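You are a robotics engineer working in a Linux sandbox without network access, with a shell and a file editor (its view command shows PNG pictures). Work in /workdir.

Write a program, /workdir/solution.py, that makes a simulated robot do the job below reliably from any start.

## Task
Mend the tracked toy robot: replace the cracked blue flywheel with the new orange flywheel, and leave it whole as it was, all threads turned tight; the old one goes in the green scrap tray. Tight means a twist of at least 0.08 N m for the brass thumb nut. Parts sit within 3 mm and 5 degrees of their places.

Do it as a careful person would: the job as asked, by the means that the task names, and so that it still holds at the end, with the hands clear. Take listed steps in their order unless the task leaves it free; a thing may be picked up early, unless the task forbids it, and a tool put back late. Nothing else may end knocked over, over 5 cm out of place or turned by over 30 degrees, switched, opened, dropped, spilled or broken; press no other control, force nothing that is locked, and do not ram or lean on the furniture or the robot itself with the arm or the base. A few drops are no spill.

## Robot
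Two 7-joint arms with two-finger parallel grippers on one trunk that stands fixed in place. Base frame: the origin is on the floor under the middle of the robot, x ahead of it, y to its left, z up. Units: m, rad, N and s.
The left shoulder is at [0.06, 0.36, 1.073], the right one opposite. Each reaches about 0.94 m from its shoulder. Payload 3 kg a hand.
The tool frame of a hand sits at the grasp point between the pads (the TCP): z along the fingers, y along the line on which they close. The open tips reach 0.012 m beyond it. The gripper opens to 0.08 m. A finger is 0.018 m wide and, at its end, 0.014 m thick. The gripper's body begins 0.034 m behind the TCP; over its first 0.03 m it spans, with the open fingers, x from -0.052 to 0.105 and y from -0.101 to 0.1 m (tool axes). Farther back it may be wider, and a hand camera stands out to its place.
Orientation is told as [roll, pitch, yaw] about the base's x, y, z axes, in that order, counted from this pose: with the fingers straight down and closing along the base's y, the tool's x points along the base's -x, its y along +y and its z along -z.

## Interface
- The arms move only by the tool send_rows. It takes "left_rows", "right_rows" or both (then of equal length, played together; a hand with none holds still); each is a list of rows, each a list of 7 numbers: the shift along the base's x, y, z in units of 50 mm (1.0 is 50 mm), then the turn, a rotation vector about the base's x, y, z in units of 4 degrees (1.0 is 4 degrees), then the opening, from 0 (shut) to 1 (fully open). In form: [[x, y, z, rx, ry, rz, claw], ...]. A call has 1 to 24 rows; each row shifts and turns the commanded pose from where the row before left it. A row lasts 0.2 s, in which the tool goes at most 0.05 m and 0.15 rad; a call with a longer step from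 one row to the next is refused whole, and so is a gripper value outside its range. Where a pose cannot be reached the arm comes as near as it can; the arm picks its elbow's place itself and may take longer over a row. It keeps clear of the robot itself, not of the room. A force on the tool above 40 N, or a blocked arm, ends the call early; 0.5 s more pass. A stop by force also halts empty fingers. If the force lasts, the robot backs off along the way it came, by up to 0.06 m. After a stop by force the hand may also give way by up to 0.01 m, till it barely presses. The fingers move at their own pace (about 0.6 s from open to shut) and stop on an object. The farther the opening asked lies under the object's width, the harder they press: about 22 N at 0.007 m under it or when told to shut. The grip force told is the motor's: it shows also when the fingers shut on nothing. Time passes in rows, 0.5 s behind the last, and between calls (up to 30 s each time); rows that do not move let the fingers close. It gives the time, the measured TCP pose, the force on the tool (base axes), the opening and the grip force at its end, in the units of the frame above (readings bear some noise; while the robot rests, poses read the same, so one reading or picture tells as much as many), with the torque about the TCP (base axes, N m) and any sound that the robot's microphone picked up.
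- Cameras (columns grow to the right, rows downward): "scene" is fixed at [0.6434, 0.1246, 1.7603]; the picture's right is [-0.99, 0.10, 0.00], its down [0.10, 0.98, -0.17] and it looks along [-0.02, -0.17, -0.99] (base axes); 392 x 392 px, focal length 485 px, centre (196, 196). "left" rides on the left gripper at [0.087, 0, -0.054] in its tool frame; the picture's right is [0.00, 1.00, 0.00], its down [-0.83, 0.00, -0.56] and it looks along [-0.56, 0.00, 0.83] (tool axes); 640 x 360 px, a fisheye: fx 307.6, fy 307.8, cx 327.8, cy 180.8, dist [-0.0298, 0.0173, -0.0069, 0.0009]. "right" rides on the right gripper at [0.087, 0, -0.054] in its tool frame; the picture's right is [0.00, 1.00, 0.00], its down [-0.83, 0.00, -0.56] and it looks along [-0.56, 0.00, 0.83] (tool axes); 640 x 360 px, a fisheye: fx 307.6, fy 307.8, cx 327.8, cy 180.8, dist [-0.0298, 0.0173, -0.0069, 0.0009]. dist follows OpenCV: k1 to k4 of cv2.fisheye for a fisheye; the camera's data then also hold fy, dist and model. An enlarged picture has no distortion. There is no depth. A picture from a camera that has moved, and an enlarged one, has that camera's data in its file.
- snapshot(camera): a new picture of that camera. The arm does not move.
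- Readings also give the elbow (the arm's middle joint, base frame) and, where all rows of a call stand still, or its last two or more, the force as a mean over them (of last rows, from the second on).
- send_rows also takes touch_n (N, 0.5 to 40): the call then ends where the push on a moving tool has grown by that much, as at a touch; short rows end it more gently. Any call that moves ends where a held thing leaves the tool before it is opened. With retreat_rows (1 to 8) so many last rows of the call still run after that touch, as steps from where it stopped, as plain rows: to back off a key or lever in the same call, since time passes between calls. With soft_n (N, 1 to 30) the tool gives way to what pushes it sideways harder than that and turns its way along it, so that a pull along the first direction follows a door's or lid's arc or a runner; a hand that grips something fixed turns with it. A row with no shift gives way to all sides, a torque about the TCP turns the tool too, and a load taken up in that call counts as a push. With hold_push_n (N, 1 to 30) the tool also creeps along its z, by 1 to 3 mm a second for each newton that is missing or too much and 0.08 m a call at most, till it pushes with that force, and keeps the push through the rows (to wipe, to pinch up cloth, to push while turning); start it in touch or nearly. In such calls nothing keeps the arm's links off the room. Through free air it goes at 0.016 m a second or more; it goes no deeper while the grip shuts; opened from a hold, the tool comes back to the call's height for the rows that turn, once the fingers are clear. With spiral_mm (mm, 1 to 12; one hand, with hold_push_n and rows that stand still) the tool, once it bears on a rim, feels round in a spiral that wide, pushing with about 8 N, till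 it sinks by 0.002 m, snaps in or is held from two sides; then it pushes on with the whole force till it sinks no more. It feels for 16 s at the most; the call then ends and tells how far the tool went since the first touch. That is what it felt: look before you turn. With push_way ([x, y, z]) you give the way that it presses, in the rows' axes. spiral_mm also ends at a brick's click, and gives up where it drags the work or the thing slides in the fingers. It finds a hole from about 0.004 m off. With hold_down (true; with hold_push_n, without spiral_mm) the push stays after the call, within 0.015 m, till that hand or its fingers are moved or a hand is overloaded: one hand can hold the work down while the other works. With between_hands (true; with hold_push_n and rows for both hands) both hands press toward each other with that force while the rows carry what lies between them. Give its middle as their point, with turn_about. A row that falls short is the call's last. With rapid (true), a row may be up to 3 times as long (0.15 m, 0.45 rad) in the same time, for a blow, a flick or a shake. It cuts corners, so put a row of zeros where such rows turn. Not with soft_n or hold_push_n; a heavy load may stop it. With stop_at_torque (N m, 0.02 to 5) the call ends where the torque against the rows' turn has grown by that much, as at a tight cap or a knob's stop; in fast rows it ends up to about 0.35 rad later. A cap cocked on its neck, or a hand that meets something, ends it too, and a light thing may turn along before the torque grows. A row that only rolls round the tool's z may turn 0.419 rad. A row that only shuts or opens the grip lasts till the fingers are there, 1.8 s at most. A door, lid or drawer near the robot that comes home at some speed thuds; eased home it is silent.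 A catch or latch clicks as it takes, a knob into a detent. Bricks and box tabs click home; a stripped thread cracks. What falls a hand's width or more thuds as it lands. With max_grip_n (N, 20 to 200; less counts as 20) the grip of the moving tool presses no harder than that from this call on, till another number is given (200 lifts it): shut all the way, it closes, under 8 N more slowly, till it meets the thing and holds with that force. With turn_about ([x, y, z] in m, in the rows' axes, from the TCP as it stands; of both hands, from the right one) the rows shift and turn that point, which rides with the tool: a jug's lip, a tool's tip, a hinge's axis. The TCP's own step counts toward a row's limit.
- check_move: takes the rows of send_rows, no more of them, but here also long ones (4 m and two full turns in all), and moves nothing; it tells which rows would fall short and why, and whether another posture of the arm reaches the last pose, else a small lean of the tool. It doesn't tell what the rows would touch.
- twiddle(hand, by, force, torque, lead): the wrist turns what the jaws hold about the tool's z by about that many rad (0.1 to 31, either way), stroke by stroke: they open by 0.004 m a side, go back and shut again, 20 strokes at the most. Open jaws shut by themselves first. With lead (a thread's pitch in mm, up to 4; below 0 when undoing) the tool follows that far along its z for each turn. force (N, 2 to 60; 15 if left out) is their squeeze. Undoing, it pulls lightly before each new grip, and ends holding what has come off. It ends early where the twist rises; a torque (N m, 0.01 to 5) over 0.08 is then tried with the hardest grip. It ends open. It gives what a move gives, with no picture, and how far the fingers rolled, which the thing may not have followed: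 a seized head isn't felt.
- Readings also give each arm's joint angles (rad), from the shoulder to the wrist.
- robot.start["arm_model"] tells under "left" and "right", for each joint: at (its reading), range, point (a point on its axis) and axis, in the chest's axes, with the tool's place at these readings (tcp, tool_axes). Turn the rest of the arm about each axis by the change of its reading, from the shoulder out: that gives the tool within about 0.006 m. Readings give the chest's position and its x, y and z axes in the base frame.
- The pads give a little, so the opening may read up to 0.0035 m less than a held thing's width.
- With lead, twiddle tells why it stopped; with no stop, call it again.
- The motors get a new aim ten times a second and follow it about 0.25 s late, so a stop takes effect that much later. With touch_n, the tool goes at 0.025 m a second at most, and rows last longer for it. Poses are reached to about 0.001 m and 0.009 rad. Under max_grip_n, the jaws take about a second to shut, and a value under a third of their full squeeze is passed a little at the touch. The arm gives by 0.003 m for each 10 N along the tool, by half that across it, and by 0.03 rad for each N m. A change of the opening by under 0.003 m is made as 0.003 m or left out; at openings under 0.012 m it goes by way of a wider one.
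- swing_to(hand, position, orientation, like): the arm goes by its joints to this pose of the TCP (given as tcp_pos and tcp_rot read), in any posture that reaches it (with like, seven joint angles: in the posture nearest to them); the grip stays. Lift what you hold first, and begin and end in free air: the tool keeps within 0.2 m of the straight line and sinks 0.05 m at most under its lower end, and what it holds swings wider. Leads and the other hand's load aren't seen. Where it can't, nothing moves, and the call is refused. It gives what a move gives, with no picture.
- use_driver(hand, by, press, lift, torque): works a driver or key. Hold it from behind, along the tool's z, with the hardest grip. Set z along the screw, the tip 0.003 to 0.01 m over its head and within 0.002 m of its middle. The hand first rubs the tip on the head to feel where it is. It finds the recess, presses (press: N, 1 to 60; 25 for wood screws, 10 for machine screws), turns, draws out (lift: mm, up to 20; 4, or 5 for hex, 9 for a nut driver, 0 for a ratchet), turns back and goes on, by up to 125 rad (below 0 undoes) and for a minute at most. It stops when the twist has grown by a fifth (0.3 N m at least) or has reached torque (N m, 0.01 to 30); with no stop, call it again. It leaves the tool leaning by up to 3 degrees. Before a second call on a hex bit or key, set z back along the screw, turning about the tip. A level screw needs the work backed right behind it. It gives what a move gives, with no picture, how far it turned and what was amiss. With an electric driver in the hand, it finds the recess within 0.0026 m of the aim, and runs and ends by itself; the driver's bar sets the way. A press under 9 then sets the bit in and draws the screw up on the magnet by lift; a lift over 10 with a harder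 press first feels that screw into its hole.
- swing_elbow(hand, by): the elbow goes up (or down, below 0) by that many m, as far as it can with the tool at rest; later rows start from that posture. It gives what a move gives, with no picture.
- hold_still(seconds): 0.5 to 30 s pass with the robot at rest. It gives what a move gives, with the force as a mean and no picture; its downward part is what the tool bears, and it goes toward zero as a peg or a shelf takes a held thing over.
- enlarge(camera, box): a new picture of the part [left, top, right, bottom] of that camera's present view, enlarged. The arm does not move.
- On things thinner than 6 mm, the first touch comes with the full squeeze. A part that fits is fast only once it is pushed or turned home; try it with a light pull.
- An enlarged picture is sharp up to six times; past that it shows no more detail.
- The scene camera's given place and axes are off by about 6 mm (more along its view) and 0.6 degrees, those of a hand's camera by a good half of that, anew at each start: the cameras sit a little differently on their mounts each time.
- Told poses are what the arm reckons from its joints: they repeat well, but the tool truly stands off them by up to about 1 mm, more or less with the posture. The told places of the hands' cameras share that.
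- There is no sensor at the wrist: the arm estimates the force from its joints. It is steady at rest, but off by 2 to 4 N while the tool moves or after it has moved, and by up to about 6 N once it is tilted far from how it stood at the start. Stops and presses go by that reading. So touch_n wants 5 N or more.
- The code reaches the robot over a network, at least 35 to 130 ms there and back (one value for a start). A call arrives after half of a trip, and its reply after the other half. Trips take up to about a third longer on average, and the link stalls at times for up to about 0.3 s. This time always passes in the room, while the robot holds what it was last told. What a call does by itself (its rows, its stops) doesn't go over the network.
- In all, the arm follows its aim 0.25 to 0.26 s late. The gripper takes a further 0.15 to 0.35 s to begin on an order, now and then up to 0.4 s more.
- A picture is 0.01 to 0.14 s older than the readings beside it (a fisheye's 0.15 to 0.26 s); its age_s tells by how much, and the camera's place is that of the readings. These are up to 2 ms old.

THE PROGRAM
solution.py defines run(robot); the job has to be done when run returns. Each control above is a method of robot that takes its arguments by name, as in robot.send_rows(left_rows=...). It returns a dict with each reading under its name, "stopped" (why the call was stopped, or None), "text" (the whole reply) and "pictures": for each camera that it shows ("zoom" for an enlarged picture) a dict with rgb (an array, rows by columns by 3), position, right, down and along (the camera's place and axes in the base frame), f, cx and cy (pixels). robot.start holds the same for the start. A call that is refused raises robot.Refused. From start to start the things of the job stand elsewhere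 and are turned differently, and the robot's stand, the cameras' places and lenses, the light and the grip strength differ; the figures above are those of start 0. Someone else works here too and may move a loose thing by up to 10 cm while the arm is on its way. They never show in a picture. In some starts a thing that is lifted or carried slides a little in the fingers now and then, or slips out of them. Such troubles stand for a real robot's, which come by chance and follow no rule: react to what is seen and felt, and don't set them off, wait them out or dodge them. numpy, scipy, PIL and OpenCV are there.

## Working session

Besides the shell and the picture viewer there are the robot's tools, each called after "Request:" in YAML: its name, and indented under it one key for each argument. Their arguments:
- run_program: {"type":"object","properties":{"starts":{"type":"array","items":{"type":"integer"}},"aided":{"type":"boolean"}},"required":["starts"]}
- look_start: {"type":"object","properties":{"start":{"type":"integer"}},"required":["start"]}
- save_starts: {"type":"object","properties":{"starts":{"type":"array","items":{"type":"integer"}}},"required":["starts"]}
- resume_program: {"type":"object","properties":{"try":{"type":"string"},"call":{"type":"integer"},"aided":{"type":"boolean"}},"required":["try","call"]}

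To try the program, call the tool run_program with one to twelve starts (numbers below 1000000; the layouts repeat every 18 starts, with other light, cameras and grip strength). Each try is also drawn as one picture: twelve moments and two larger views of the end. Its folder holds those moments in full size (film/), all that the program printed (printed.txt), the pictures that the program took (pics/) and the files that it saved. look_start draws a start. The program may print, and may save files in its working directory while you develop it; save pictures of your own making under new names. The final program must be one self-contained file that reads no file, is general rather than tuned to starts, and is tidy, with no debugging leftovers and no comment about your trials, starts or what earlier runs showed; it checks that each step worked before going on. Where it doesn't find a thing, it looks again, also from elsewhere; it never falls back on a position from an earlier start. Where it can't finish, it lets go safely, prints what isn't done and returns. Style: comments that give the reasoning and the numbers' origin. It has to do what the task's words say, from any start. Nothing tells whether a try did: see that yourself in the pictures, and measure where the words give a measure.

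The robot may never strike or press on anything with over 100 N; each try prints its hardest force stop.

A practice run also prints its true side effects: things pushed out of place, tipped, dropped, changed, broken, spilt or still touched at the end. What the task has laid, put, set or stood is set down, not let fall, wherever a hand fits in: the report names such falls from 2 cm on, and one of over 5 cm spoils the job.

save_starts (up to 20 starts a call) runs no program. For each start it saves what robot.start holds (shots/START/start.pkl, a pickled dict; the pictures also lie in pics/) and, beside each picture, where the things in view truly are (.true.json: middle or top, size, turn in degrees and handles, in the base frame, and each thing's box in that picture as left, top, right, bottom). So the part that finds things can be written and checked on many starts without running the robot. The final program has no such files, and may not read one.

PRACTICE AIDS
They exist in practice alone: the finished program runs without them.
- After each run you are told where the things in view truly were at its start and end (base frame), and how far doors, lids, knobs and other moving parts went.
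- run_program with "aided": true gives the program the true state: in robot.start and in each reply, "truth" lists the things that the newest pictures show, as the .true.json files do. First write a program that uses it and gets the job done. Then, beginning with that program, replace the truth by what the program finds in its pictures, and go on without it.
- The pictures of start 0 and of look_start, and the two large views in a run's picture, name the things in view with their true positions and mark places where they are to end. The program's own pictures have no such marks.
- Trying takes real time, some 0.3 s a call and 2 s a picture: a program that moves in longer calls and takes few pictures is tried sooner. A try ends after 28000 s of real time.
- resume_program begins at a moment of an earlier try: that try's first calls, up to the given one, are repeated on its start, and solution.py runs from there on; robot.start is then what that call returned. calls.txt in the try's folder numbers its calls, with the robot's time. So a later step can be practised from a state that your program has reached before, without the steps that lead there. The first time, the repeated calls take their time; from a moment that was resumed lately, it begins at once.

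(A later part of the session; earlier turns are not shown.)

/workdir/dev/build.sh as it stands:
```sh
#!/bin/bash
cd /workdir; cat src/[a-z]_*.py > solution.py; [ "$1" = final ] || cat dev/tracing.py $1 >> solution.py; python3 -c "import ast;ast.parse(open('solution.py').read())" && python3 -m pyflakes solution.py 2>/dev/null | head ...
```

```bash
cd /workdir; for r in 070 071 078; do echo -n "$r: "; for d in runs/${r}_*; do grep " camera \[" $d/trace.txt | grep -v None | head -1 | awk '{printf "%.4f ", $NF}'; done; echo; done; grep -n "PRINT" -B12 -A12 runs/078_start36304/trace.txt | cut -c1-170 | head -40
```

```text
070: 0.8562 0.8567 0.8566 0.8564 0.8568 0.8566 0.8567 0.8565 0.8565 
071: 0.8569 0.8573 0.8564 0.8566 0.8564 0.8568 0.8566 0.8556 0.8567 0.8567 
078: 0.8560 0.8568 0.8570 0.8566 0.8564 0.8567 0.8571 0.8566 0.8563 
130- 226.7   fit_flat pic49 toy <[0.5551, 0.0727, 0.8676] yaw -120.2 tilt 0.0 s 0.81> off [-0.4, 0.1, 0.0]
131- 231.2   fit pic50 wheel <[0.5556, 0.0728, 0.8728] yaw -126.5 tilt 0.3 s 0.79> off [-0.1, -0.1, 0.5]
132- 235.0   STOP left stopped in row 7 (left hand): the force on the tool changed by as much as w goal [ 0.5555  0.0733  0.8524  0.0001  0.0005 -1.5049  0.    ] at [0.55
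133- 235.0   lower_onto left [0.5556, 0.0725, 0.8566] -> True
134- 235.0   release left
135- 237.7   fit pic51 wheel <[0.5562, 0.0729, 0.8565] yaw -128.6 tilt 0.2 s 0.82> off [0.1, -0.0, -0.3]
136- 237.7 STATE 140
137- 237.7 mount nut
138- 237.7   take nut [Place([0.556, 0.072, 0.871])]
139- 237.7     choose_grip nut [Place([0.556, 0.072, 0.871])] -> Grip(left lean 0.00 yaw -0.68 w 0.024)
140- 237.7     close_on nut Grip(left lean 0.00 yaw -0.68 w 0.024)
141- 241.3       fit pic52 nut <[0.6605, 0.0488, 0.8269] yaw -6.2 tilt 0.9 s 0.18> off [5.1, -0.6, 12.3]
142: 241.3 PRINT Trying to put the nut back on: the thumb nut is not where it was.
143- 241.3 back_off
144- 243.1 find_all
145- 246.8   find toy pic53
146- 246.8     fit_flat pic54 toy <[0.5551, 0.0728, 0.8676] yaw -120.2 tilt 0.0 s 0.97> off [-0.5, 0.3, 0.0]
147- 246.8     -> <[0.5551, 0.0728, 0.8676] yaw -120.2 tilt 0.0 s 0.97>
148- 246.8   find tray pic53
149- 246.8     fit_flat pic tray <[0.5896, -0.0804, 0.8009] yaw 2.9 tilt 0.0 s 0.75> off [-0.5, -0.4, 0.0]
150- 246.8     -> <[0.5896, -0.0804, 0.8009] yaw 2.9 tilt 0.0 s 0.75>
151- 246.8   find nut pic53
152- 246.8     fit pic56 nut <[0.6664, 0.044, 0.8156] yaw -5.7 tilt 1.2 s 0.17> off [11.1, -5.4, 0.9]
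153- 246.8     fit pic57 nut <[0.6067, 0.0298, 0.8177] yaw 6.7 tilt 0.6 s 0.69> off [3.7, 2.8, -17.9]
154- 246.8     -> <[0.6067, 0.0298, 0.8177] yaw 6.7 tilt 0.6 s 0.69>
--
296- 427.9     find nut pic101
297- 427.9       fit pic104 nut <[0.5558, 0.071, 0.8719] yaw -53.2 tilt 0.8 s 0.83> off [-0.5, -0.5, 1.2]
298- 427.9       -> <[0.5558, 0.071, 0.8719] yaw -53.2 tilt 0.8 s 0.83>
299- 427.9     find old pic101
300- 427.9       fit pic105 wheel <[0.589, -0.0801, 0.8131] yaw 54.8 tilt 0.1 s 0.93> off [0.3, 0.0, -1.7]
301- 427.9       -> <[0.589, -0.0801, 0.8131] yaw 54.8 tilt 0.1 s 0.93>
302- 427.9     find new pic101
303- 427.9       fit pic106 wheel <[0.5564, 0.0715, 0.8563] yaw -120.6 tilt 0.3 s 0.92> off [-0.3, 0.1, 0.2]
304- 427.9       -> <[0.5564, 0.0715, 0.8563] yaw -120.6 tilt 0.3 s 0.92>
305- 427.9     -> pic101
306- 427.9 STATE 277
307- 427.9 lug_error -> 0.0001
308: 427.9 PRINT The toy robot is mended.
309- 427.9 END pictures 106 real 492
```

```bash
cd /workdir; cat src/b_vision.py src/d_map.py
```

```text
# ---------------------------------------------------------------------------------------------
# Edge models. Each gives, for an eye in the thing's frame, the edges that can be seen from there
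# as rows [point, tangent], in mm. Without `spun` they leave out what depends on the thing's yaw.

def ring(radius, z, count):
    angles = (np.arange(count) + 0.5) * TURN / count
    return np.hstack([radius * heading(angles) + z * UP, heading(angles + TURN / 4)])


def polyline(corners, count):
    corners = np.array(corners, float)
    sides = np.diff(corners, axis=0)
    along = (np.arange(count)[:, None] + 0.5) / count
    points = (corners[:-1, None] + along * sides[:, None]).reshape(-1, 3)
    return np.hstack([points, np.repeat(unit(sides), count, 0)])


def flanks(eye, radius, low, high, count):
    """The two lines in which the eye sees the side of a cylinder end."""
    toward = np.arctan2(eye[1], eye[0])
    aside = np.arccos(min(1, radius / max(np.hypot(*eye[:2]), 1e-9)))
    return np.vstack([polyline([radius * heading(toward + side * aside) + z * UP for z in (low, high)], count)
                      for side in (1, -1)])


def unhidden(edges, eye, solids):
    """The edges that no cylinder (x of its axis, radius, low, high) hides from the eye."""
    points = edges[:, :3]
    rays = eye - points
    climb = np.where(abs(rays[:, 2]) < 1e-6, 1e-6, rays[:, 2])
    keep = np.ones(len(edges), bool)
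    for x, radius, low, high in solids:
        enter, leave = np.sort([(low - points[:, 2]) / climb, (high - points[:, 2]) / climb], axis=0)
        enter = np.maximum(enter, 0)
        start = points[:, :2] - [x, 0]
        nearest = np.clip(-(start * rays[:, :2]).sum(1) / (rays[:, :2] ** 2).sum(1), enter, leave)
        keep &= (leave <= enter) | (np.linalg.norm(start + nearest[:, None] * rays[:, :2], axis=1) > radius)
    return edges[keep]


def wheel_edges(eye, spun, covers=()):
    rims = np.vstack([ring(23.97, 0, 96), ring(23.97, -10, 64)])
    edges, solids = [ring(3.3, 0, 24)], [(0, 23.7, -9.9, -0.1), *covers]
    if spun:
        rims = rims[abs(rims[:, 1]) > 5.5]
        for end in (1, -1):
            edges += [polyline([(end * 24.2, y, 0), (end * 28.2, y, 0)], 5) for y in (-4.95, 4.95)]
            edges += [polyline([(end * 28.8, -4, z), (end * 28.8, 4, z)], 7) for z in (0, -10)]
            solids.append((end * 24, 4.6, -9.9, -0.1))
    return unhidden(np.vstack([rims, *edges]), eye, solids)


def nut_edges(eye, spun, covers=()):
    """A head with 24 teeth and a 0.6 mm chamfer, over a plain collar."""
    def rim(inset, z):
        if not spun:
            return ring(11.7 - inset, z, 48)
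        k = np.arange(49)
        return polyline((np.where(k % 2, 11.42, 12) - inset)[:, None] * heading(k * TURN / 48) + z * UP, 2)

    def facing(edges, rise):
        normals = unit(edges[:, :3] * [1, 1, 0]) + rise * UP
        return edges[(normals * (eye - edges[:, :3])).sum(1) > 0]

    edges = [rim(0.6, 0) if eye[2] > 0 else facing(rim(0.6, 0), 1),
             rim(0, -8.4) if eye[2] < -8.4 else facing(rim(0, -8.4), 0),
             ring(3.28, 0, 32), ring(3.28, -14, 32), ring(6.5, -14, 32)]
    if spun:
        edges.append(facing(rim(0, -0.6), 1))
    if abs(unit(eye)[2]) < 0.5:
        edges += [flanks(eye, 11.9, -8, -1, 8), flanks(eye, 6.5, -14, -8.4, 6)]
    return unhidden(np.vstack(edges), eye, [(0, 11.2, -8.3, -0.7), (0, 6.3, -13.9, -0.1), *covers])


def stud_edges(eye, spun, covers=()):
    """The stud, with the flat of its tip, and the two steps of the hub under it."""
    edges = np.vstack([ring(2, 0, 24), flanks(eye, 3, -20, -2, 30), ring(7.98, -21, 48),
                       flanks(eye, 7.98, -28, -22, 4), ring(11.9, -29.4, 32)])
    return unhidden(edges, eye, [(0, 2.9, -21, -1), (0, 7.8, -29.4, -21.1), *covers])


def toy_edges(eye, spun, covers=()):
    """The red parts, which tell the toy's heading: the nose wedge and the bricks at the rear."""
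    ridge, lip = np.array([32, 0, -38.3]), np.array([62, 0, -63.1])
    side = np.array([0, 24, 0])
    wedge = [ridge - side, ridge + side]
    if (eye - ridge) @ np.cross(lip - ridge, side) > 0:
        wedge += [lip + side, lip - side, ridge - side]
    bricks = [(x, y, -29.5) for x, y in ((-47.8, -24), (-47.8, 24), (-31.9, 24), (-31.9, -24), (-47.8, -24))]
    return unhidden(np.vstack([polyline(wedge, 24), polyline(bricks, 18)]), eye, [(0, 12, -41, -29), *covers])


def tray_edges(eye, spun, covers=()):
    """The outline: on each side the rim or the foot, whichever the eye sees farther out."""
    edges = []
    for k in range(4):
        out, side = heading(k * TURN / 4), heading((k + 1) * TURN / 4)
        z = 25 if eye @ out < 49.8 else 4
        edges.append(polyline([49.8 * out + z * UP + end * side for end in (-38, 38)], 40))
    return np.vstack(edges)


class Model(namedtuple("Model", "edges period size tolerance covers", defaults=[()])):
    """An edge model, the period of its symmetry, its radius, how far its edges may be from the true
    ones, and the cylinders that stand in front of it."""

    def covered(self, covers):
        return self._replace(covers=covers)

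    def seen(self, pose, view, spun=True):
        edges = self.edges((view.eye - pose.at) @ pose.axes / MM, spun, self.covers)
        return pose.points(MM * edges[:, :3]), edges[:, 3:] @ pose.axes.T


WHEEL = Model(wheel_edges, TURN / 2, 24 * MM, 0.2 * MM)
STUD = Model(stud_edges, 0, 12 * MM, 0.1 * MM)
MODEL = {"old": WHEEL, "new": WHEEL,
         "nut": Model(nut_edges, TURN / 24, 12 * MM, 0.1 * MM),
         "toy": Model(toy_edges, TURN, 50 * MM, 0.4 * MM),
         "tray": Model(tray_edges, TURN / 4, 50 * MM, 1.2 * MM)}


# ---------------------------------------------------------------------------------------------
# Pictures

class View:
    """A picture and its camera. `fix` corrects the told camera: a shift and a turn in its own axes."""

    def __init__(self, picture, fix, blocked=None):
        self.picture, self.fix, self.rgb = picture, fix, picture["rgb"]
        told = np.array([picture["right"], picture["down"], picture["along"]], float)
        self.eye = np.array(picture["position"]) + fix[:3] @ told
        self.axes = rotation(fix[3:]).T @ told
        self.focal = np.array([picture["f"], picture.get("fy") or picture["f"]])
        self.centre = np.array([picture["cx"], picture["cy"]]) - 0.5    # to whole-numbered pixel middles
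        self.dist = picture.get("dist")
        self.size = np.array(self.rgb.shape[1::-1])
        self.blocked = np.zeros(self.rgb.shape[:2], np.uint8) if blocked is None else blocked
        self.fields = {}

    def project(self, points):
        local = (points - self.eye) @ self.axes.T
        if self.dist is None:
            return local[..., :2] / np.maximum(local[..., 2:], 1e-4) * self.focal + self.centre
        angle = np.arctan2(np.linalg.norm(local[..., :2], axis=-1, keepdims=True), local[..., 2:])
        bent = angle * np.polyval([*self.dist[::-1], 1], np.minimum(angle, 1.3) ** 2)
        return unit(local[..., :2]) * bent * self.focal + self.centre

    def pixels_per_metre(self, point):
        return self.focal[0] / np.linalg.norm(point - self.eye)

    def sample(self, image, pixels):
        index = np.clip(pixels + 0.5, 0, self.size - 1).astype(int)
        return image[index[..., 1], index[..., 0]]

    def shows(self, pixels):
        return ((pixels > 2) & (pixels < self.size - 3)).all(-1) & (self.sample(self.blocked, pixels) == 0)

    def at_height(self, point, z):
        """Where the line of sight through the point is at this height."""
        return self.eye + (point - self.eye) * (z - self.eye[2]) / (point[2] - self.eye[2])

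    def block(self, corners):
        """Leave out what a convex body with these corners covers."""
        outline = np.clip(self.project(corners), -5000, 5000).astype(np.int32)
        cv2.fillConvexPoly(self.blocked, cv2.convexHull(outline), 1)

    def edge_normals(self, points, tangents):
        pixels = self.project(points)
        along = unit(self.project(points + 0.1 * MM * tangents) - pixels)
        return pixels, np.stack([-along[..., 1], along[..., 0]], -1)

    def tints(self):
        """Log red/green, log green/blue and log brightness, each counted from the picture's median.
        The table fills most of any picture, so this takes out the light and the colour cast."""
        logs = np.log(self.rgb.astype(np.float32) + 8)
        tints = np.dstack([logs[..., 0] - logs[..., 1], logs[..., 1] - logs[..., 2], logs.mean(2)])
        return tints - np.median(tints[(self.rgb.max(2) > 35) & (self.blocked == 0)], axis=0)

    def channels(self):
        """Red, green and blue, smoothed and lifted by 8 levels so that grain does not sway their ratios."""
        return np.moveaxis(cv2.GaussianBlur(self.rgb, (0, 0), 1).astype(np.float32) + 8, 2, 0)

    def green(self):
        """The same view with only the tray's colour left, so that only its outline makes edges."""
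        red, green, blue = self.channels()
        mask = 200 * ((green > 1.12 * red) & (green > 1.1 * blue)).astype(np.uint8)
        return View({**self.picture, "rgb": np.dstack([mask] * 3)}, self.fix, self.blocked)

    def brass(self):
        """A mask of the brass colour, closed over the stripes that glare leaves on the nut's teeth.
        In warm and cold light alike, green^2 / (red * blue) is 1.3 to 3 on brass and about 1 on wood."""
        red, green, blue = self.channels()
        yellow = green ** 2 / (red * blue)
        mask = ((yellow > 1.2 * np.clip(np.median(yellow), 0.95, 1.3)) & (red > 0.95 * green)).astype(np.uint8)
        return cv2.morphologyEx(mask, cv2.MORPH_CLOSE, disc(self.size[0] // 60))

    def field(self, slack):
        slack = max(1, round(slack))
        if slack not in self.fields:
            self.fields[slack] = direction_field(self.rgb, slack)
        return self.fields[slack]


def direction_field(rgb, slack):
    """The edge direction at each pixel as (cos, sin) of twice its angle, spread over `slack` pixels.
    Contrast above the grain (about 5 grey levels) counts fully, so faint and strong edges weigh alike."""
    blur = max(0.8, 0.35 * slack)
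    image = cv2.GaussianBlur(rgb.astype(np.float32), (0, 0), blur)
    gx, gy = (cv2.Sobel(image, -1, *order, scale=1 / 8) for order in ((1, 0), (0, 1)))
    xx, yy, xy = (gx * gx).sum(2), (gy * gy).sum(2), (gx * gy).sum(2)
    field = np.dstack([xx - yy, 2 * xy]) / (xx + yy + (5 / blur) ** 2)[..., None]
    return cv2.GaussianBlur(field, (0, 0), 0.3 * slack)


def agreement(view, points, tangents, slack):
    """How well the picture's edges run along the model's (1 at best), within `slack` metres."""
    pixels, normals = view.edge_normals(points, tangents)
    field = view.sample(view.field(slack * view.pixels_per_metre(points.reshape(-1, 3).mean(0))), pixels)
    nx, ny = normals[..., 0], normals[..., 1]
    shown = view.shows(pixels)
    total = (shown * (field[..., 0] * (nx * nx - ny * ny) + field[..., 1] * 2 * nx * ny)).sum(-1)
    return total / np.maximum(shown.sum(-1), 0.7 * shown.shape[-1])


def best_shift(view, model, guess, reach, depth, step, spun=False):
    """Try every place within `reach` across the line of sight and `depth` along it."""
    sight = guess.at - view.eye
    across = unit(np.cross(sight, view.axes[1]))
    steps = np.arange(-round(reach / step), round(reach / step) + 1) * step
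    # One step in depth changes the thing's apparent size by one step across.
    stride = np.linalg.norm(sight) * step / model.size
    depths = np.arange(-round(depth / stride), round(depth / stride) + 1) * stride
    grid = np.array([(a, b, d) for a in steps for b in steps for d in depths if np.hypot(a, b) < reach + step])
    shifts = grid @ [across, unit(np.cross(sight, across)), unit(sight)]
    points, tangents = model.seen(guess, view, spun)
    scores = agreement(view, points[::2] + shifts[:, None], tangents[::2], step)
    return Pose(guess.at + shifts[scores.argmax()], guess.axes, scores.max())


def best_spin(view, model, guess):
    """Try the turns about the thing's axis, in steps that move its rim by a fraction of its features."""
    step = min(model.period / 12, 1 * MM / model.size)
    angles = np.arange(-model.period / 2, model.period / 2, step)
    poses = [Pose(guess.at, guess.axes @ rotation(angle * UP)) for angle in angles]
    return max(poses, key=lambda pose: agreement(view, *model.seen(pose, view), step * model.size))


def nearest_edges(image, pixels, normals, reach):
    """Along each normal, the offset (to a fraction of a pixel) and the weight of the likeliest edge."""
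    offsets = np.arange(-reach - 1, reach + 1.01, 0.5)
    lines = (pixels[:, None] + offsets[:, None] * normals[:, None]).astype(np.float32)
    profile = cv2.remap(image, lines[..., 0], lines[..., 1], cv2.INTER_CUBIC, borderMode=cv2.BORDER_REPLICATE)
    slope = np.linalg.norm(profile[:, 2:] - profile[:, :-2], axis=2)
    before, here, after, offsets = slope[:, :-2], slope[:, 1:-1], slope[:, 2:], offsets[2:-2]
    peaks = (here >= before) & (here > after)
    best = np.arange(len(pixels)), (peaks * np.sqrt(here) * np.exp(-0.5 * (offsets / reach) ** 2)).argmax(1)
    before, here, after = before[best], here[best], after[best]
    fraction = np.clip((before - after) / np.minimum(before - 2 * here + after, -1e-6), -2, 2) / 4
    return offsets[best[1]] + fraction, peaks[best] * here ** 2 / (here ** 2 + 9)


def refine(view, model, guess, give, reaches, spun=True):
    """Pull the model onto the edges, looking for them within each of `reaches` (mm) in turn.
    `give` is how far the guess may be off: three shifts in base axes and three turns in its own."""
    image = cv2.GaussianBlur(view.rgb.astype(np.float32), (0, 0), 1)
    per_mm = view.pixels_per_metre(guess.at) * MM
    stiffness = np.array(give, float) ** -2
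    change, pose = np.zeros(6), guess

    def changed(by):
        return Pose(guess.at + by[:3], guess.axes @ rotation(by[3:]))

    for reach in np.maximum(1.5, per_mm * np.array(reaches)):
        points, tangents = model.seen(pose, view, spun)
        pixels, normals = view.edge_normals(points, tangents)
        shown = view.shows(pixels)
        if shown.sum() < 20:
            return Pose(guess.at, guess.axes)
        pixels, normals, local = pixels[shown], normals[shown], (points[shown] - pose.at) @ pose.axes
        offsets, weights = nearest_edges(image, pixels, normals, reach)

        def misses(by):
            return ((view.project(changed(by).points(local)) - pixels) * normals).sum(1) - offsets

        for _ in range(4):
            miss = misses(change)
            slopes = np.array([misses(change + 1e-6 * axis) - miss for axis in np.eye(6)]) / 1e-6
            trust = weights / (1 + (miss / (0.3 * reach)) ** 2) ** 2 / (0.6 * reach) ** 2
            change = change - np.linalg.solve((slopes * trust) @ slopes.T + np.diag(stiffness),
                                              (slopes * trust) @ miss + stiffness * change)
< truncated lines 292-320 >
...e(-steps, steps + 1), key=abs):
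        swung = Pose(guess.at, rotation(0.12 * step * axis) @ guess.axes)
        poses.append(fit(view, model, swung, reach, reach, lean=0.15))
        if poses[-1].share > 0.75:
            break
    return max(poses, key=lambda pose: pose.share)


def attitudes(kind, middle, count):
    """A part's poses about its middle, spaced `count` to a turn. A wheel is the same from both sides."""
    for tilt in np.arange(count // (2 if kind == "nut" else 4) + 1) * TURN / count:
        for way in np.linspace(0, TURN, max(1, round(count * np.sin(tilt))), endpoint=False):
            axes = rotation(tilt * heading(way))
            yield Pose(middle + HEIGHT[kind] / 2 * axes[:, 2], axes)


def fit_brass(view, middle, reach):
    """The poses in which the nut would best fill the brass-coloured patch near `middle`. From the side,
    its teeth make so many edges that a search by edges alone goes astray."""
    scale, brass = view.pixels_per_metre(middle), view.brass()
    pixels = np.argwhere(brass)[:, ::-1]
    patches = view.sample(label(brass)[0], pixels)
    near = np.linalg.norm(pixels - view.project(middle), axis=1) < (reach + RADIUS["nut"]) * scale
    if not near.any():
        return []
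    ways = heading(np.arange(32) * TURN / 32)[:, :2].T
    extents = (pixels[patches == np.bincount(patches[near]).argmax()] @ ways).max(0)
    corners = MM * np.vstack([ring(*size, 24)[:, :3] for size in ((11.2, 0), (11.8, -0.6), (11.8, -8.4), (6.5, -14))])
    found = {}
    for start in attitudes("nut", middle, 8):
        def changed(by):
            return Pose(start.at + by[:3], start.axes @ rotation([*by[3:], 0]))

        result = least_squares(lambda by: ((view.project(changed(by).points(corners)) @ ways).max(0) - extents) / scale,
                               np.zeros(5), method="lm", max_nfev=120)
        pose = changed(result.x)
        if result.fun.std() < 0.8 * MM and all(pose.relative(other).tilt > 0.1 for other in found):
            found[pose] = result.cost
    return sorted(found, key=found.get)[:5]


def fit_tumbled(view, kind, middle, reach, depth):
    """The pose of a part that may lie any way up: try attitudes 18 degrees apart and fit the best few."""
    def merit(pose):
        """Some attitude or other matches stray edges too easily, so more is asked for."""
        if kind != "nut":
            # Within 20 degrees of edge-on, a wheel is only two lines, like the edge of any board.
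            return pose.share * (abs(unit(view.eye - pose.at) @ pose.axes[:, 2]) > 0.35)
        head = pose.points(-5 * MM * UP)
        inside, outside = (view.sample(brass, view.project(head + ring(radius, 0, 24)[:, :3] @ view.axes)).mean()
                           for radius in (5 * MM, 17 * MM))
        return pose.share * (inside > 0.6 and outside < 0.1)

    model, brass = MODEL[kind], view.brass()
    guesses = sorted((best_shift(view, model, guess, reach, depth, model.size / 9)
                      for guess in attitudes(kind, middle, 20)), key=merit)[-5:]
    poses = [fit(view, model, guess, 3 * MM, min(depth, 20 * MM), lean=0.2) for guess in guesses]
    if kind == "nut":
        poses += [fit(view, model, guess, 1 * MM, 0, lean=0.1) for guess in fit_brass(view, middle, reach)
                  if np.linalg.norm(guess.at - middle) < reach + 2 * depth]
    best = max(poses, key=merit)
    return Pose(best.at, best.axes, merit(best))


def fit_flat(view, model, guess, reach, spin):
    """The pose of the toy or the tray, which stand level at a known height."""
    step = max(1.5 * MM, reach / 8)
    turns = np.arange(-round(spin * model.size / step), round(spin * model.size / step) + 1) * step / model.size
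    pose = max((best_shift(view, model, upright(guess.at, guess.yaw + turn), reach, 0, step, True)
                for turn in turns), key=lambda found: found.share)
    pose.at = view.at_height(pose.at, guess.at[2])
    give = [max(reach, 0.3 * MM)] * 2 + [0.5 * MM, 0.001, 0.001, 0.2]
    return refine(view, model, pose, give, (1.5 * step / MM, 2, 1.2, 1))


def colour_fits(view, kind, pose):
    """Whether a part has its colour. Side and bore are included: they keep it best when the top glares.
    In all lights, log red/blue is under 0.05 on most of the blue wheel and over 0.2 on the others."""
    body = np.vstack([ring(share * RADIUS[kind], -drop * HEIGHT[kind], 24)[:, :3]
                      for share, drop in ((0.08, 0), (0.7, 0), (0.9, 0), (0.97, 0.3), (0.97, 0.5))])
    red, _, blue = view.sample(view.rgb, view.project(pose.points(body))).astype(float).T + 8
    return (np.median(np.log(red / blue)) < 0.13) == (kind == "old")


def candidates(view, kind, level, count):
    """The likeliest places of a thing in a wide picture, from a plan of it drawn at that level."""
    cell = 1.5 * MM
    plan = np.stack(np.broadcast_arrays(np.arange(0.3, 1.2, cell), np.arange(-0.6, 0.7, cell)[:, None], level), -1)
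    pixels = view.project(plan).astype(np.float32)
    steep = apart(plan, view.eye) < 1.5 * (view.eye[2] - level)     # seen any flatter, all shapes are alike
    shown = cv2.erode((view.shows(pixels) & steep).astype(np.uint8), np.ones((3, 3))).astype(np.float32)

    def drawn(image):
        return cv2.remap(image, pixels[..., 0], pixels[..., 1], cv2.INTER_LINEAR, borderMode=cv2.BORDER_REPLICATE)

    def mean_over(image, mask):
        return cv2.filter2D(image * shown, -1, (mask / abs(mask).sum()).astype(np.float32))

    redness, warmth, light = np.moveaxis(drawn(view.tints()), 2, 0)
    side = np.arange(-round(1.2 * SPAN[kind] / cell), round(1.2 * SPAN[kind] / cell) + 1) * cell / MM
    x, y = np.meshgrid(side, side)
    if kind in RADIUS:
        # A round outline, with more of the part's colour inside it than round it. The orange top
        # can be as pale as the table, but is then brighter.
        colour = np.clip({"old": -(redness + warmth) / 0.6, "nut": warmth / 0.6,
                          "new": np.minimum(redness / 0.15 + 1, redness / 0.5 + light / 0.5)}[kind], 0, 1)
        away, angle = np.hypot(x, y) * MM / RADIUS[kind], 2 * np.arctan2(y, x)
        outline = np.exp(-0.5 * ((away - 1) * RADIUS[kind] / cell) ** 2)
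        field = direction_field(drawn(view.rgb), 1)
        scores = (mean_over(field[..., 0], outline * np.cos(angle)) + mean_over(field[..., 1], outline * np.sin(angle))
                  + mean_over(colour, (away > 0.5) & (away < 0.9)) - mean_over(colour, (away > 1.2) & (away < 1.45)))
        yaws = np.zeros_like(scores)
    else:
        colour = np.clip(redness / 0.5 - 0.6 if kind == "toy" else np.minimum(-redness / 0.2 - 1, warmth / 0.1), 0, 1)
        turns, sheets = np.arange(0, MODEL[kind].period, TURN / 36), []
        for turn in turns:
            u, v = x * np.cos(turn) + y * np.sin(turn), y * np.cos(turn) - x * np.sin(turn)
            if kind == "toy":
                patches = (abs(v) < 24) & ((abs(u - 47) < 15) | (abs(u + 40) < 8))
                rest = (abs(v) < 36) & (abs(u - 7) < 66) & ~patches & (np.hypot(u, v) > 34)
            else:
                edge = np.maximum(abs(u), abs(v))
                patches, rest = (edge > 35) & (edge < 49), (edge > 53) & (edge < 62)
            sheets.append(mean_over(colour, patches) - mean_over(colour, rest))
        scores, yaws = np.max(sheets, 0), turns[np.argmax(sheets, 0)]
    found = []
    for _ in range(count):
        best = np.unravel_index(scores.argmax(), scores.shape)
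        if scores[best] < 0.25:
            break
        found.append(upright(plan[best], yaws[best]))
        scores[apart(plan, plan[best]) < SPAN[kind]] = 0
    return found


# ---------------------------------------------------------------------------------------------
# What is in the way

def solids(kind, pose):
    """The corners of convex bodies that enclose a thing."""
    def drum(radius, low, high):
        return np.vstack([ring(radius, z, 16)[:, :3] for z in (low, high)])

    if kind == "toy":
        # The tracks, the deck, the rear bricks, the sloping nose in four steps, the hub and the stud.
        bodies = [box((-54, 38), (-35, -24), (-67, -43)), box((-54, 38), (24, 35), (-67, -43)),
                  box((-48, 38), (-24, 24), (-67, -38)), box((-48, -32), (-24, 24), (-38, -28)),
                  *(box((38, 44 + 6 * k), (-24, 24), (-67, -43 - 5 * k)) for k in range(4)),
                  drum(12, -38, -29), drum(8, -29, -21), drum(3, -21, 0)]
    elif kind == "tray":
        bodies = [box((-50, 50), (46, 50), (0, 26)) @ rotation(k * TURN / 4 * UP) for k in range(4)]
    elif kind == "nut":
        bodies = [drum(12, -8.4, 0), drum(6.5, -14, -8.4)]
    else:
        bodies = [drum(24, -10, 0), box((-29, 29), (-5, 5), (-10, 0))]
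    return [pose.points(MM * body) for body in bodies]


def lowest(kind, pose):
    return np.vstack(solids(kind, pose))[:, 2].min()


def grip_point(kind, pose):
    """Where the top of a level part would be that is gripped at the same place as this one: the pads
    reach 5 mm below the middle of a tumbled part's rim, but stay 2.5 mm above what it lies on."""
    if not pose.tumbled:
        return pose.at
    middle = pose.points(-RIM[kind] / 2 * UP)
    tips = max(middle[2] - 5 * MM, lowest(kind, pose) + 2.5 * MM)
    return np.array([*middle[:2], tips + HEIGHT[kind] - 2.5 * MM])


def disc(radius):
    return cv2.getStructuringElement(cv2.MORPH_ELLIPSE, (2 * radius + 1, 2 * radius + 1))


class Clutter:
    """The space over the table that no picture has shown to be empty: other people's things, and
    what lies hidden behind them. A line of sight that ends on bare table is empty all the way."""

    CELL, LAYER = 4 * MM, 8 * MM

    def __init__(self, middle):
        self.solid = np.ones((24, 200, 200), bool)      # layer, y, x: 0.2 m high and 0.8 m wide
        self.corner = middle[:2] - 100 * self.CELL

    def carve(self, view, where, table):
        # The table's colour is taken from all round the toy. Shadow and glare change its
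        # brightness and wash it out a little; the floor beyond its edge is much the same colour.
        tints = cv2.GaussianBlur(view.tints(), (0, 0), 1)
        pixels = view.project(np.vstack([ring(radius, 0, 60)[:, :3] for radius in (0.08, 0.1, 0.12)])
                              + [*where["toy"].at[:2], table])
        pixels = pixels[view.shows(pixels)]
        if len(pixels) < 30:
            return
        redness, warmth, light = np.moveaxis(tints - np.median(view.sample(tints, pixels), axis=0), 2, 0)
        bare = (abs(redness) < 0.17) & (warmth > -0.17) & (warmth < 0.22) & (light > -1) & (light < 0.5)
        # The things of the job are accounted for by their own shapes, wherever they are by then.
        known = View(view.picture, view.fix)
        for kind, pose in where.items():
            corners = np.vstack(solids(kind, pose))
            known.block(corners + 7 * MM * unit(corners - corners.mean(0)))
        # Bare table counts only a little way in from its border, so that thin things are kept.
        bare = (bare | (known.blocked > 0)) & (view.rgb.max(2) > 0)
        bare = cv2.erode(bare.astype(np.uint8), disc(2 if view.dist is None else 3))
        bare[cv2.dilate(view.blocked, disc(12)) > 0] = 0
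        layer, row, column = self.solid.nonzero()
        pixels = view.project(np.stack([self.corner[0] + (column + 0.5) * self.CELL,
                                        self.corner[1] + (row + 0.5) * self.CELL,
                                        table + (layer + 1) * self.LAYER], -1))
        self.solid[layer, row, column] = ~(view.shows(pixels) & (view.sample(bare, pixels) > 0))

    def height_map(self):
        """Nothing floats: a cell counts only if it overhangs the layer below by 45 degrees at the
        most, and any lower layer by 40 mm."""
        below = self.solid[0].astype(np.uint8)
        heights, carried = 1.5 * self.LAYER * below.astype(np.float32), np.ones_like(below)
        for layer in range(1, len(self.solid)):
            carried &= cv2.dilate(below, disc(10))
            below = self.solid[layer] & carried & cv2.dilate(below, disc(2))
            heights[below > 0] = (layer + 1.5) * self.LAYER
        return heights


class Terrain:
    """The height of everything on the table, cell by cell."""

    CELL = 2 * MM
    MARGINS = np.array([3, 6, 10, 16, 24]) * MM

    def __init__(self, clutter, where, table):
        self.corner, self.table, self.grown = clutter.corner, table, {}
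        self.heights = np.kron(clutter.height_map(), np.ones((round(clutter.CELL / self.CELL),) * 2, np.float32))
        for kind, pose in where.items():
            for corners in solids(kind, pose):
                body = np.zeros_like(self.heights)
                outline = cv2.convexHull(((corners[:, :2] - self.corner) / self.CELL).astype(np.int32))
                cv2.fillConvexPoly(body, outline, float(corners[:, 2].max() - table))
                self.heights = np.maximum(self.heights, body)

    def top(self, points, margin):
        """The height that clears everything within `margin` of each point. Heights are known better
        than outlines, so 0.6 of the margin is kept above things, and none above the bare table."""
        if margin not in self.grown:
            grown = cv2.dilate(self.heights, disc(int(np.ceil(margin / self.CELL))))
            self.grown[margin] = self.table + grown + 0.6 * margin * (grown > 0)
        index = np.clip((points[..., :2] - self.corner) / self.CELL, 0, len(self.heights) - 1).astype(int)
        return self.grown[margin][index[..., 1], index[..., 0]]

    def shortfall(self, outline, at, axes, margin):
        """For each pose, how far the outline has to rise to be clear."""
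        points = at[..., None, :] + outline @ np.swapaxes(axes, -1, -2)
        return (self.top(points, margin) - points[..., 2]).max(-1)

    def room(self, outline, at, axes):
        """For each pose, how many of the margins it keeps; 0 if it may collide."""
        return sum(self.shortfall(outline, at, axes, margin) <= 0 for margin in self.MARGINS)


@lru_cache(maxsize=4)
def terrain_of(clutter, cells_left, things, table):
    return Terrain(clutter, dict(things), table)


STEPS = np.radians(np.arange(-450, 451, 5))     # the yaws that are tried, from wherever they are counted


def rate(hand, held, top, yaws, gap, terrain):
    """How good each yaw of the hand is for taking or leaving a part there; -inf where it is unfit."""
    at, angles = levelling(held, top, yaws)
    axes = tool_axes(angles)
    low, high = hand.yaw_range(top)
    spare = np.minimum(hand.spare_reach(at, axes), hand.spare_reach(at + 0.06 * UP, axes))
    usable = (spare > 4 * MM) & (yaws >= low) & (yaws <= high)
    room = np.zeros(len(yaws))
    room[usable] = terrain.room(hand.outline(gap), at[usable], axes[usable])
    score = np.log(np.maximum(room, 1)) + 10 * np.minimum(spare, 0.04) - 0.02 * abs(yaws - (low + high) / 2)
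    return np.where(room > 0, score, -np.inf)
```

```bash
cd /workdir; awk 'length>120' src/*.py; dev/build.sh final; cp solution.py dev/solution_079.py; grep -n -i "open(\|pickle\|truth\|imwrite\|trial\|start [0-9]" solution.py; grep -n "print(" solution.py
```

```text
1974 solution.py
1906:                print(f"The {NAME[hand.load]} has slipped out of the fingers.")
1943:                print(f"Trying to {name}: {reason}.")
1972:        print(f"Could not {failed_step}. Not done: {', '.join(job.undone())}.")
1974:        print("The toy robot is mended.")
```

Request:
run_program:
  starts: [54000,54019,54038,54057,54076,54095,54114,54133,54152]

```text
start 54000: the program ran to its end; ended at 558 s after 362 calls; force stops 0; side effects: none; picture: runs/079_start54000/film.png
truly, at the start (base frame, m): tracked toy robot middle [0.819, -0.136, 0.833], turned -117.0 degrees; orange flywheel middle [0.726, 0.2, 0.805], turned 54.0 degrees; brass thumb nut middle [0.821, -0.132, 0.863], turned -117.0 degrees; cracked blue flywheel middle [0.821, -0.132, 0.851], turned -117.0 degrees; green scrap tray top [0.693, -0.004, 0.804], turned 94.0 degrees; green scrap tray middle [0.693, -0.004, 0.813], turned 94.0 degrees
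truly, at the end (base frame, m): tracked toy robot middle [0.815, -0.137, 0.833], turned -128.0 degrees; orange flywheel middle [0.817, -0.133, 0.851], turned 54.0 degrees; brass thumb nut middle [0.817, -0.133, 0.863], turned 112.0 degrees; cracked blue flywheel middle [0.693, -0.007, 0.809], turned -107.0 degrees; green scrap tray top [0.693, -0.004, 0.804], turned 94.0 degrees
truly, parts that move: red score dial turns from 0 (shut) to 200 (open) degrees: 0 at the start, 0 to 0 on the way, 0 at the end; blue score dial turns from 0 (shut) to 200 (open) degrees: 0 at the start, 0 to 0 on the way, 0 at the end; white flipper toy robot rear wheels turns from 0 (shut) to 360 (open) degrees: -0 at the start, -0 to -0 on the way, -0 at the end; grey scoop of the white robot turns from 0 (shut) to 70 (open) degrees: -0 at the start, -0 to -0 on the way, -0 at the end; white flipper toy robot front wheels turns from 0 (shut) to 360 (open) degrees: -0 at the start, -0 to -0 on the way, -0 at the end
Trying to lay the old wheel in the tray: the blue flywheel could not be lifted.
The blue flywheel has slipped out of the fingers.
Trying to put on the new wheel: the orange flywheel is not where it was.
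Trying to put the nut back on: the right hand was stopped on its way.
The thumb nut has slipped out of the fingers.
The toy robot is mended.

start 54019: the program ran to its end; ended at 450 s after 279 calls; force stops 0; side effects: none; picture: runs/079_start54019/film.png
truly, at the start (base frame, m): tracked toy robot middle [0.612, 0.015, 0.833], turned -93.0 degrees; orange flywheel middle [0.708, 0.218, 0.805], turned -86.0 degrees; brass thumb nut middle [0.612, 0.019, 0.863], turned -93.0 degrees; cracked blue flywheel middle [0.612, 0.019, 0.851], turned -93.0 degrees; green scrap tray top [0.69, -0.13, 0.804], turned -87.0 degrees; green scrap tray middle [0.69, -0.13, 0.813], turned -87.0 degrees
truly, at the end (base frame, m): tracked toy robot middle [0.615, 0.015, 0.833], turned -100.0 degrees; orange flywheel middle [0.615, 0.02, 0.851], turned -100.0 degrees; brass thumb nut middle [0.615, 0.02, 0.863], turned 106.0 degrees; cracked blue flywheel middle [0.69, -0.13, 0.809], turned -72.0 degrees; green scrap tray top [0.69, -0.13, 0.804], turned -87.0 degrees
truly, parts that move: red score dial turns from 0 (shut) to 200 (open) degrees: 0 at the start, 0 to 0 on the way, 0 at the end; blue score dial turns from 0 (shut) to 200 (open) degrees: 0 at the start, 0 to 0 on the way, 0 at the end; white flipper toy robot rear wheels turns from 0 (shut) to 360 (open) degrees: -0 at the start, -0 to -0 on the way, -0 at the end; white flipper toy robot front wheels turns from 0 (shut) to 360 (open) degrees: -0 at the start, -0 to -0 on the way, -0 at the end; grey scoop of the white robot turns from 0 (shut) to 70 (open) degrees: -0 at the start, -0 to -0 on the way, -0 at the end
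Trying to put the nut back on: the left hand was stopped on its way.
The thumb nut has slipped out of the fingers.
The toy robot is mended.

start 54038: the program ran to its end; ended at 387 s after 264 calls; force stops 0; side effects: none; picture: runs/079_start54038/film.png
truly, at the start (base frame, m): tracked toy robot middle [0.537, 0.091, 0.833], turned -145.0 degrees; orange flywheel middle [0.513, 0.21, 0.805], turned 144.0 degrees; brass thumb nut middle [0.54, 0.093, 0.863], turned -145.0 degrees; cracked blue flywheel middle [0.54, 0.093, 0.851], turned -145.0 degrees; green scrap tray top [0.59, -0.08, 0.804], turned -87.0 degrees; green scrap tray middle [0.59, -0.08, 0.813], turned -87.0 degrees; blue armour brick middle [0.791, 0.425, 0.842], turned 10.0 degrees; white flipper toy robot rear wheels middle [0.794, 0.425, 0.811], turned to -0.0 degrees (shut 0.0, open 360.0); white flipper toy robot middle [0.831, 0.432, 0.819], turned 10.0 degrees
truly, at the end (base frame, m): tracked toy robot middle [0.533, 0.094, 0.833], turned -160.0 degrees; orange flywheel middle [0.538, 0.095, 0.851], turned -158.0 degrees; brass thumb nut middle [0.537, 0.096, 0.863], turned -30.0 degrees; cracked blue flywheel middle [0.586, -0.08, 0.809], turned -145.0 degrees; green scrap tray top [0.59, -0.08, 0.804], turned -87.0 degrees
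truly, parts that move: white flipper toy robot rear wheels turns from 0 (shut) to 360 (open) degrees: -0 at the start, -0 to -0 on the way, -0 at the end; red score dial turns from 0 (shut) to 200 (open) degrees: 0 at the start, 0 to 0 on the way, 0 at the end; blue score dial turns from 0 (shut) to 200 (open) degrees: 0 at the start, 0 to 0 on the way, 0 at the end; white flipper toy robot front wheels turns from 0 (shut) to 360 (open) degrees: -0 at the start, -0 to -0 on the way, -0 at the end; grey scoop of the white robot turns from 0 (shut) to 70 (open) degrees: -0 at the start, -0 to -0 on the way, -0 at the end
The toy robot is mended.

start 54057: the program ran to its end; ended at 591 s after 379 calls; force stops 0; side effects: none; picture: runs/079_start54057/film.png
truly, at the start (base frame, m): tracked toy robot middle [0.718, -0.019, 0.833], turned -178.0 degrees; orange flywheel middle [0.62, 0.113, 0.805], turned 143.0 degrees; brass thumb nut middle [0.722, -0.018, 0.863], turned -178.0 degrees; cracked blue flywheel middle [0.722, -0.019, 0.851], turned -178.0 degrees; green scrap tray top [0.639, -0.153, 0.804], turned 60.0 degrees; green scrap tray middle [0.639, -0.153, 0.813], turned 60.0 degrees; blue armour brick middle [0.841, 0.275, 0.842], turned 10.0 degrees; blue score dial middle [0.853, -0.269, 0.817], turned to 0.0 degrees (shut 0.0, open 200.0); red score dial middle [0.853, -0.177, 0.817], turned to 0.0 degrees (shut 0.0, open 200.0); white flipper toy robot rear wheels middle [0.844, 0.275, 0.811], turned to -0.0 degrees (shut 0.0, open 360.0)
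truly, at the end (base frame, m): tracked toy robot middle [0.717, -0.018, 0.833], turned 176.0 degrees; orange flywheel middle [0.721, -0.019, 0.851], turned 178.0 degrees; brass thumb nut middle [0.721, -0.019, 0.863], turned -64.0 degrees; cracked blue flywheel middle [0.639, -0.152, 0.809], turned -178.0 degrees; green scrap tray top [0.639, -0.153, 0.804], turned 60.0 degrees
truly, parts that move: blue score dial turns from 0 (shut) to 200 (open) degrees: 0 at the start, 0 to 0 on the way, 0 at the end; red score dial turns from 0 (shut) to 200 (open) degrees: 0 at the start, 0 to 0 on the way, 0 at the end; white flipper toy robot rear wheels turns from 0 (shut) to 360 (open) degrees: -0 at the start, -0 to -0 on the way, -0 at the end; grey scoop of the white robot turns from 0 (shut) to 70 (open) degrees: -0 at the start, -0 to -0 on the way, -0 at the end; white flipper toy robot front wheels turns from 0 (shut) to 360 (open) degrees: -0 at the start, -0 to -0 on the way, -0 at the end; dial turns from 0 (shut) to 355 (open) degrees: 0 at the start, 0 to 0 on the way, 0 at the end; bell plunger slides from 0 (shut) to 6 (open) mm: -0 at the start, -0 to -0 on the way, -0 at the end
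Trying to put the nut back on: the thumb nut is not where it was.
The toy robot is mended.

start 54076: the program ran to its end; ended at 485 s after 319 calls; force stops 0; side effects: none; picture: runs/079_start54076/film.png
truly, at the start (base frame, m): tracked toy robot middle [0.717, 0.019, 0.833], turned -132.0 degrees; orange flywheel middle [0.799, 0.185, 0.805], turned -160.0 degrees; brass thumb nut middle [0.72, 0.022, 0.863], turned -132.0 degrees; cracked blue flywheel middle [0.72, 0.022, 0.851], turned -132.0 degrees; green scrap tray top [0.74, -0.13, 0.804], turned -87.0 degrees; green scrap tray middle [0.74, -0.13, 0.813], turned -87.0 degrees; blue score dial middle [0.953, -0.169, 0.817], turned to 0.0 degrees (shut 0.0, open 200.0)
truly, at the end (base frame, m): tracked toy robot middle [0.711, 0.022, 0.833], turned -137.0 degrees; orange flywheel middle [0.714, 0.024, 0.851], turned -137.0 degrees; brass thumb nut middle [0.714, 0.025, 0.863], turned 54.0 degrees; cracked blue flywheel middle [0.739, -0.132, 0.809], turned -114.0 degrees; green scrap tray top [0.74, -0.13, 0.804], turned -87.0 degrees
truly, parts that move: blue score dial turns from 0 (shut) to 200 (open) degrees: 0 at the start, 0 to 0 on the way, 0 at the end; red score dial turns from 0 (shut) to 200 (open) degrees: 0 at the start, 0 to 0 on the way, 0 at the end; white flipper toy robot rear wheels turns from 0 (shut) to 360 (open) degrees: -0 at the start, -0 to -0 on the way, -0 at the end; white flipper toy robot front wheels turns from 0 (shut) to 360 (open) degrees: -0 at the start, -0 to -0 on the way, -0 at the end; grey scoop of the white robot turns from 0 (shut) to 70 (open) degrees: -0 at the start, -0 to -0 on the way, -0 at the end
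The toy robot is mended.

start 54095: the program ran to its end; ended at 401 s after 262 calls; force stops 0; side effects: none; picture: runs/079_start54095/film.png
truly, at the start (base frame, m): tracked toy robot middle [0.646, 0.035, 0.833], turned -145.0 degrees; orange flywheel middle [0.766, 0.016, 0.805], turned -61.0 degrees; brass thumb nut middle [0.65, 0.038, 0.863], turned -145.0 degrees; cracked blue flywheel middle [0.65, 0.038, 0.851], turned -145.0 degrees; green scrap tray top [0.69, -0.13, 0.804], turned -87.0 degrees; green scrap tray middle [0.69, -0.13, 0.813], turned -87.0 degrees; blue armour brick middle [0.891, 0.375, 0.842], turned 10.0 degrees; white flipper toy robot rear wheels middle [0.894, 0.375, 0.811], turned to -0.0 degrees (shut 0.0, open 360.0)
truly, at the end (base frame, m): tracked toy robot middle [0.64, 0.041, 0.833], turned -148.0 degrees; orange flywheel middle [0.644, 0.043, 0.851], turned -149.0 degrees; brass thumb nut middle [0.644, 0.043, 0.863], turned 49.0 degrees; cracked blue flywheel middle [0.69, -0.13, 0.809], turned -148.0 degrees; green scrap tray top [0.69, -0.13, 0.804], turned -87.0 degrees
truly, parts that move: white flipper toy robot rear wheels turns from 0 (shut) to 360 (open) degrees: -0 at the start, -0 to -0 on the way, -0 at the end; red score dial turns from 0 (shut) to 200 (open) degrees: 0 at the start, 0 to 0 on the way, 0 at the end; blue score dial turns from 0 (shut) to 200 (open) degrees: 0 at the start, 0 to 0 on the way, 0 at the end; white flipper toy robot front wheels turns from 0 (shut) to 360 (open) degrees: -0 at the start, -0 to -0 on the way, -0 at the end; grey scoop of the white robot turns from 0 (shut) to 70 (open) degrees: -0 at the start, -0 to -0 on the way, -0 at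 the end
The toy robot is mended.

start 54114: the program ran to its end; ended at 410 s after 262 calls; force stops 0; side effects: none; picture: runs/079_start54114/film.png
truly, at the start (base frame, m): tracked toy robot middle [0.595, 0.141, 0.833], turned -159.0 degrees; orange flywheel middle [0.599, 0.27, 0.805], turned -131.0 degrees; brass thumb nut middle [0.6, 0.143, 0.863], turned -159.0 degrees; cracked blue flywheel middle [0.6, 0.143, 0.851], turned -159.0 degrees; green scrap tray top [0.59, -0.08, 0.804], turned -87.0 degrees; green scrap tray middle [0.59, -0.08, 0.813], turned -87.0 degrees; blue armour brick middle [0.79, 0.425, 0.842], turned 10.0 degrees; white flipper toy robot rear wheels middle [0.794, 0.425, 0.811], turned to -0.0 degrees (shut 0.0, open 360.0); white flipper toy robot middle [0.831, 0.432, 0.819], turned 10.0 degrees; grey scoop of the white robot middle [0.847, 0.435, 0.824], turned to -0.0 degrees (shut 0.0, open 70.0); white flipper toy robot front wheels middle [0.838, 0.433, 0.811], turned to -0.0 degrees (shut 0.0, open 360.0); trophy cup middle [0.785, 0.1, 0.853], turned -100.0 degrees
truly, at the end (base frame, m): tracked toy robot middle [0.587, 0.141, 0.833], turned -161.0 degrees; orange flywheel middle [0.591, 0.142, 0.851], turned -161.0 degrees; brass thumb nut middle [0.591, 0.142, 0.863], turned -56.0 degrees; cracked blue flywheel middle [0.59, -0.079, 0.809], turned -158.0 degrees; green scrap tray top [0.59, -0.08, 0.804], turned -87.0 degrees
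truly, parts that move: white flipper toy robot rear wheels turns from 0 (shut) to 360 (open) degrees: -0 at the start, -0 to -0 on the way, -0 at the end; grey scoop of the white robot turns from 0 (shut) to 70 (open) degrees: -0 at the start, -0 to -0 on the way, -0 at the end; white flipper toy robot front wheels turns from 0 (shut) to 360 (open) degrees: -0 at the start, -0 to -0 on the way, -0 at the end; red score dial turns from 0 (shut) to 200 (open) degrees: 0 at the start, 0 to 0 on the way, 0 at the end; blue score dial turns from 0 (shut) to 200 (open) degrees: 0 at the start, 0 to 0 on the way, 0 at the end
The toy robot is mended.

start 54133: the program ran to its end; ended at 533 s after 355 calls; force stops 0; side effects: none; picture: runs/079_start54133/film.png
truly, at the start (base frame, m): tracked toy robot middle [0.755, 0.016, 0.833], turned -126.0 degrees; orange flywheel middle [0.624, 0.008, 0.805], turned -139.0 degrees; brass thumb nut middle [0.757, 0.02, 0.863], turned -126.0 degrees; cracked blue flywheel middle [0.757, 0.02, 0.851], turned -126.0 degrees; green scrap tray top [0.69, -0.13, 0.804], turned -87.0 degrees; green scrap tray middle [0.69, -0.13, 0.813], turned -87.0 degrees; blue armour brick middle [0.89, 0.375, 0.842], turned 10.0 degrees; blue score dial middle [0.903, -0.168, 0.817], turned to 0.0 degrees (shut 0.0, open 200.0); red score dial middle [0.903, -0.077, 0.817], turned to 0.0 degrees (shut 0.0, open 200.0)
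truly, at the end (base frame, m): tracked toy robot middle [0.747, 0.02, 0.833], turned -141.0 degrees; orange flywheel middle [0.75, 0.022, 0.851], turned -140.0 degrees; brass thumb nut middle [0.75, 0.023, 0.863], turned -130.0 degrees; cracked blue flywheel middle [0.691, -0.129, 0.809], turned -110.0 degrees; green scrap tray top [0.69, -0.13, 0.804], turned -87.0 degrees
truly, parts that move: blue score dial turns from 0 (shut) to 200 (open) degrees: 0 at the start, 0 to 0 on the way, 0 at the end; red score dial turns from 0 (shut) to 200 (open) degrees: 0 at the start, 0 to 0 on the way, 0 at the end; white flipper toy robot rear wheels turns from 0 (shut) to 360 (open) degrees: -0 at the start, -0 to -0 on the way, -0 at the end; grey scoop of the white robot turns from 0 (shut) to 70 (open) degrees: -0 at the start, -0 to -0 on the way, -0 at the end; white flipper toy robot front wheels turns from 0 (shut) to 360 (open) degrees: -0 at the start, -0 to -0 on the way, -0 at the end
Trying to put the nut back on: the thumb nut is not where it was.
The toy robot is mended.

start 54152: the program ran to its end; ended at 437 s after 290 calls; force stops 0; side effects: none; picture: runs/079_start54152/film.png
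truly, at the start (base frame, m): tracked toy robot middle [0.707, 0.046, 0.833], turned -132.0 degrees; orange flywheel middle [0.769, 0.168, 0.805], turned 160.0 degrees; brass thumb nut middle [0.71, 0.049, 0.863], turned -132.0 degrees; cracked blue flywheel middle [0.71, 0.049, 0.851], turned -132.0 degrees; green scrap tray top [0.74, -0.13, 0.804], turned -87.0 degrees; green scrap tray middle [0.74, -0.13, 0.813], turned -87.0 degrees; blue score dial middle [0.953, -0.169, 0.817], turned to 0.0 degrees (shut 0.0, open 200.0); red score dial middle [0.953, -0.077, 0.817], turned to 0.0 degrees (shut 0.0, open 200.0)
truly, at the end (base frame, m): tracked toy robot middle [0.713, 0.044, 0.833], turned -133.0 degrees; orange flywheel middle [0.717, 0.048, 0.851], turned -133.0 degrees; brass thumb nut middle [0.716, 0.048, 0.863], turned -4.0 degrees; cracked blue flywheel middle [0.742, -0.13, 0.809], turned -128.0 degrees; green scrap tray top [0.74, -0.13, 0.804], turned -87.0 degrees
truly, parts that move: blue score dial turns from 0 (shut) to 200 (open) degrees: 0 at the start, 0 to 0 on the way, 0 at the end; red score dial turns from 0 (shut) to 200 (open) degrees: 0 at the start, 0 to 0 on the way, 0 at the end; white flipper toy robot rear wheels turns from 0 (shut) to 360 (open) degrees: -0 at the start, -0 to -0 on the way, -0 at the end; grey scoop of the white robot turns from 0 (shut) to 70 (open) degrees: -0 at the start, -0 to -0 on the way, -0 at the end; white flipper toy robot front wheels turns from 0 (shut) to 360 (open) degrees: -0 at the start, -0 to -0 on the way, -0 at the end
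The toy robot is mended.
```

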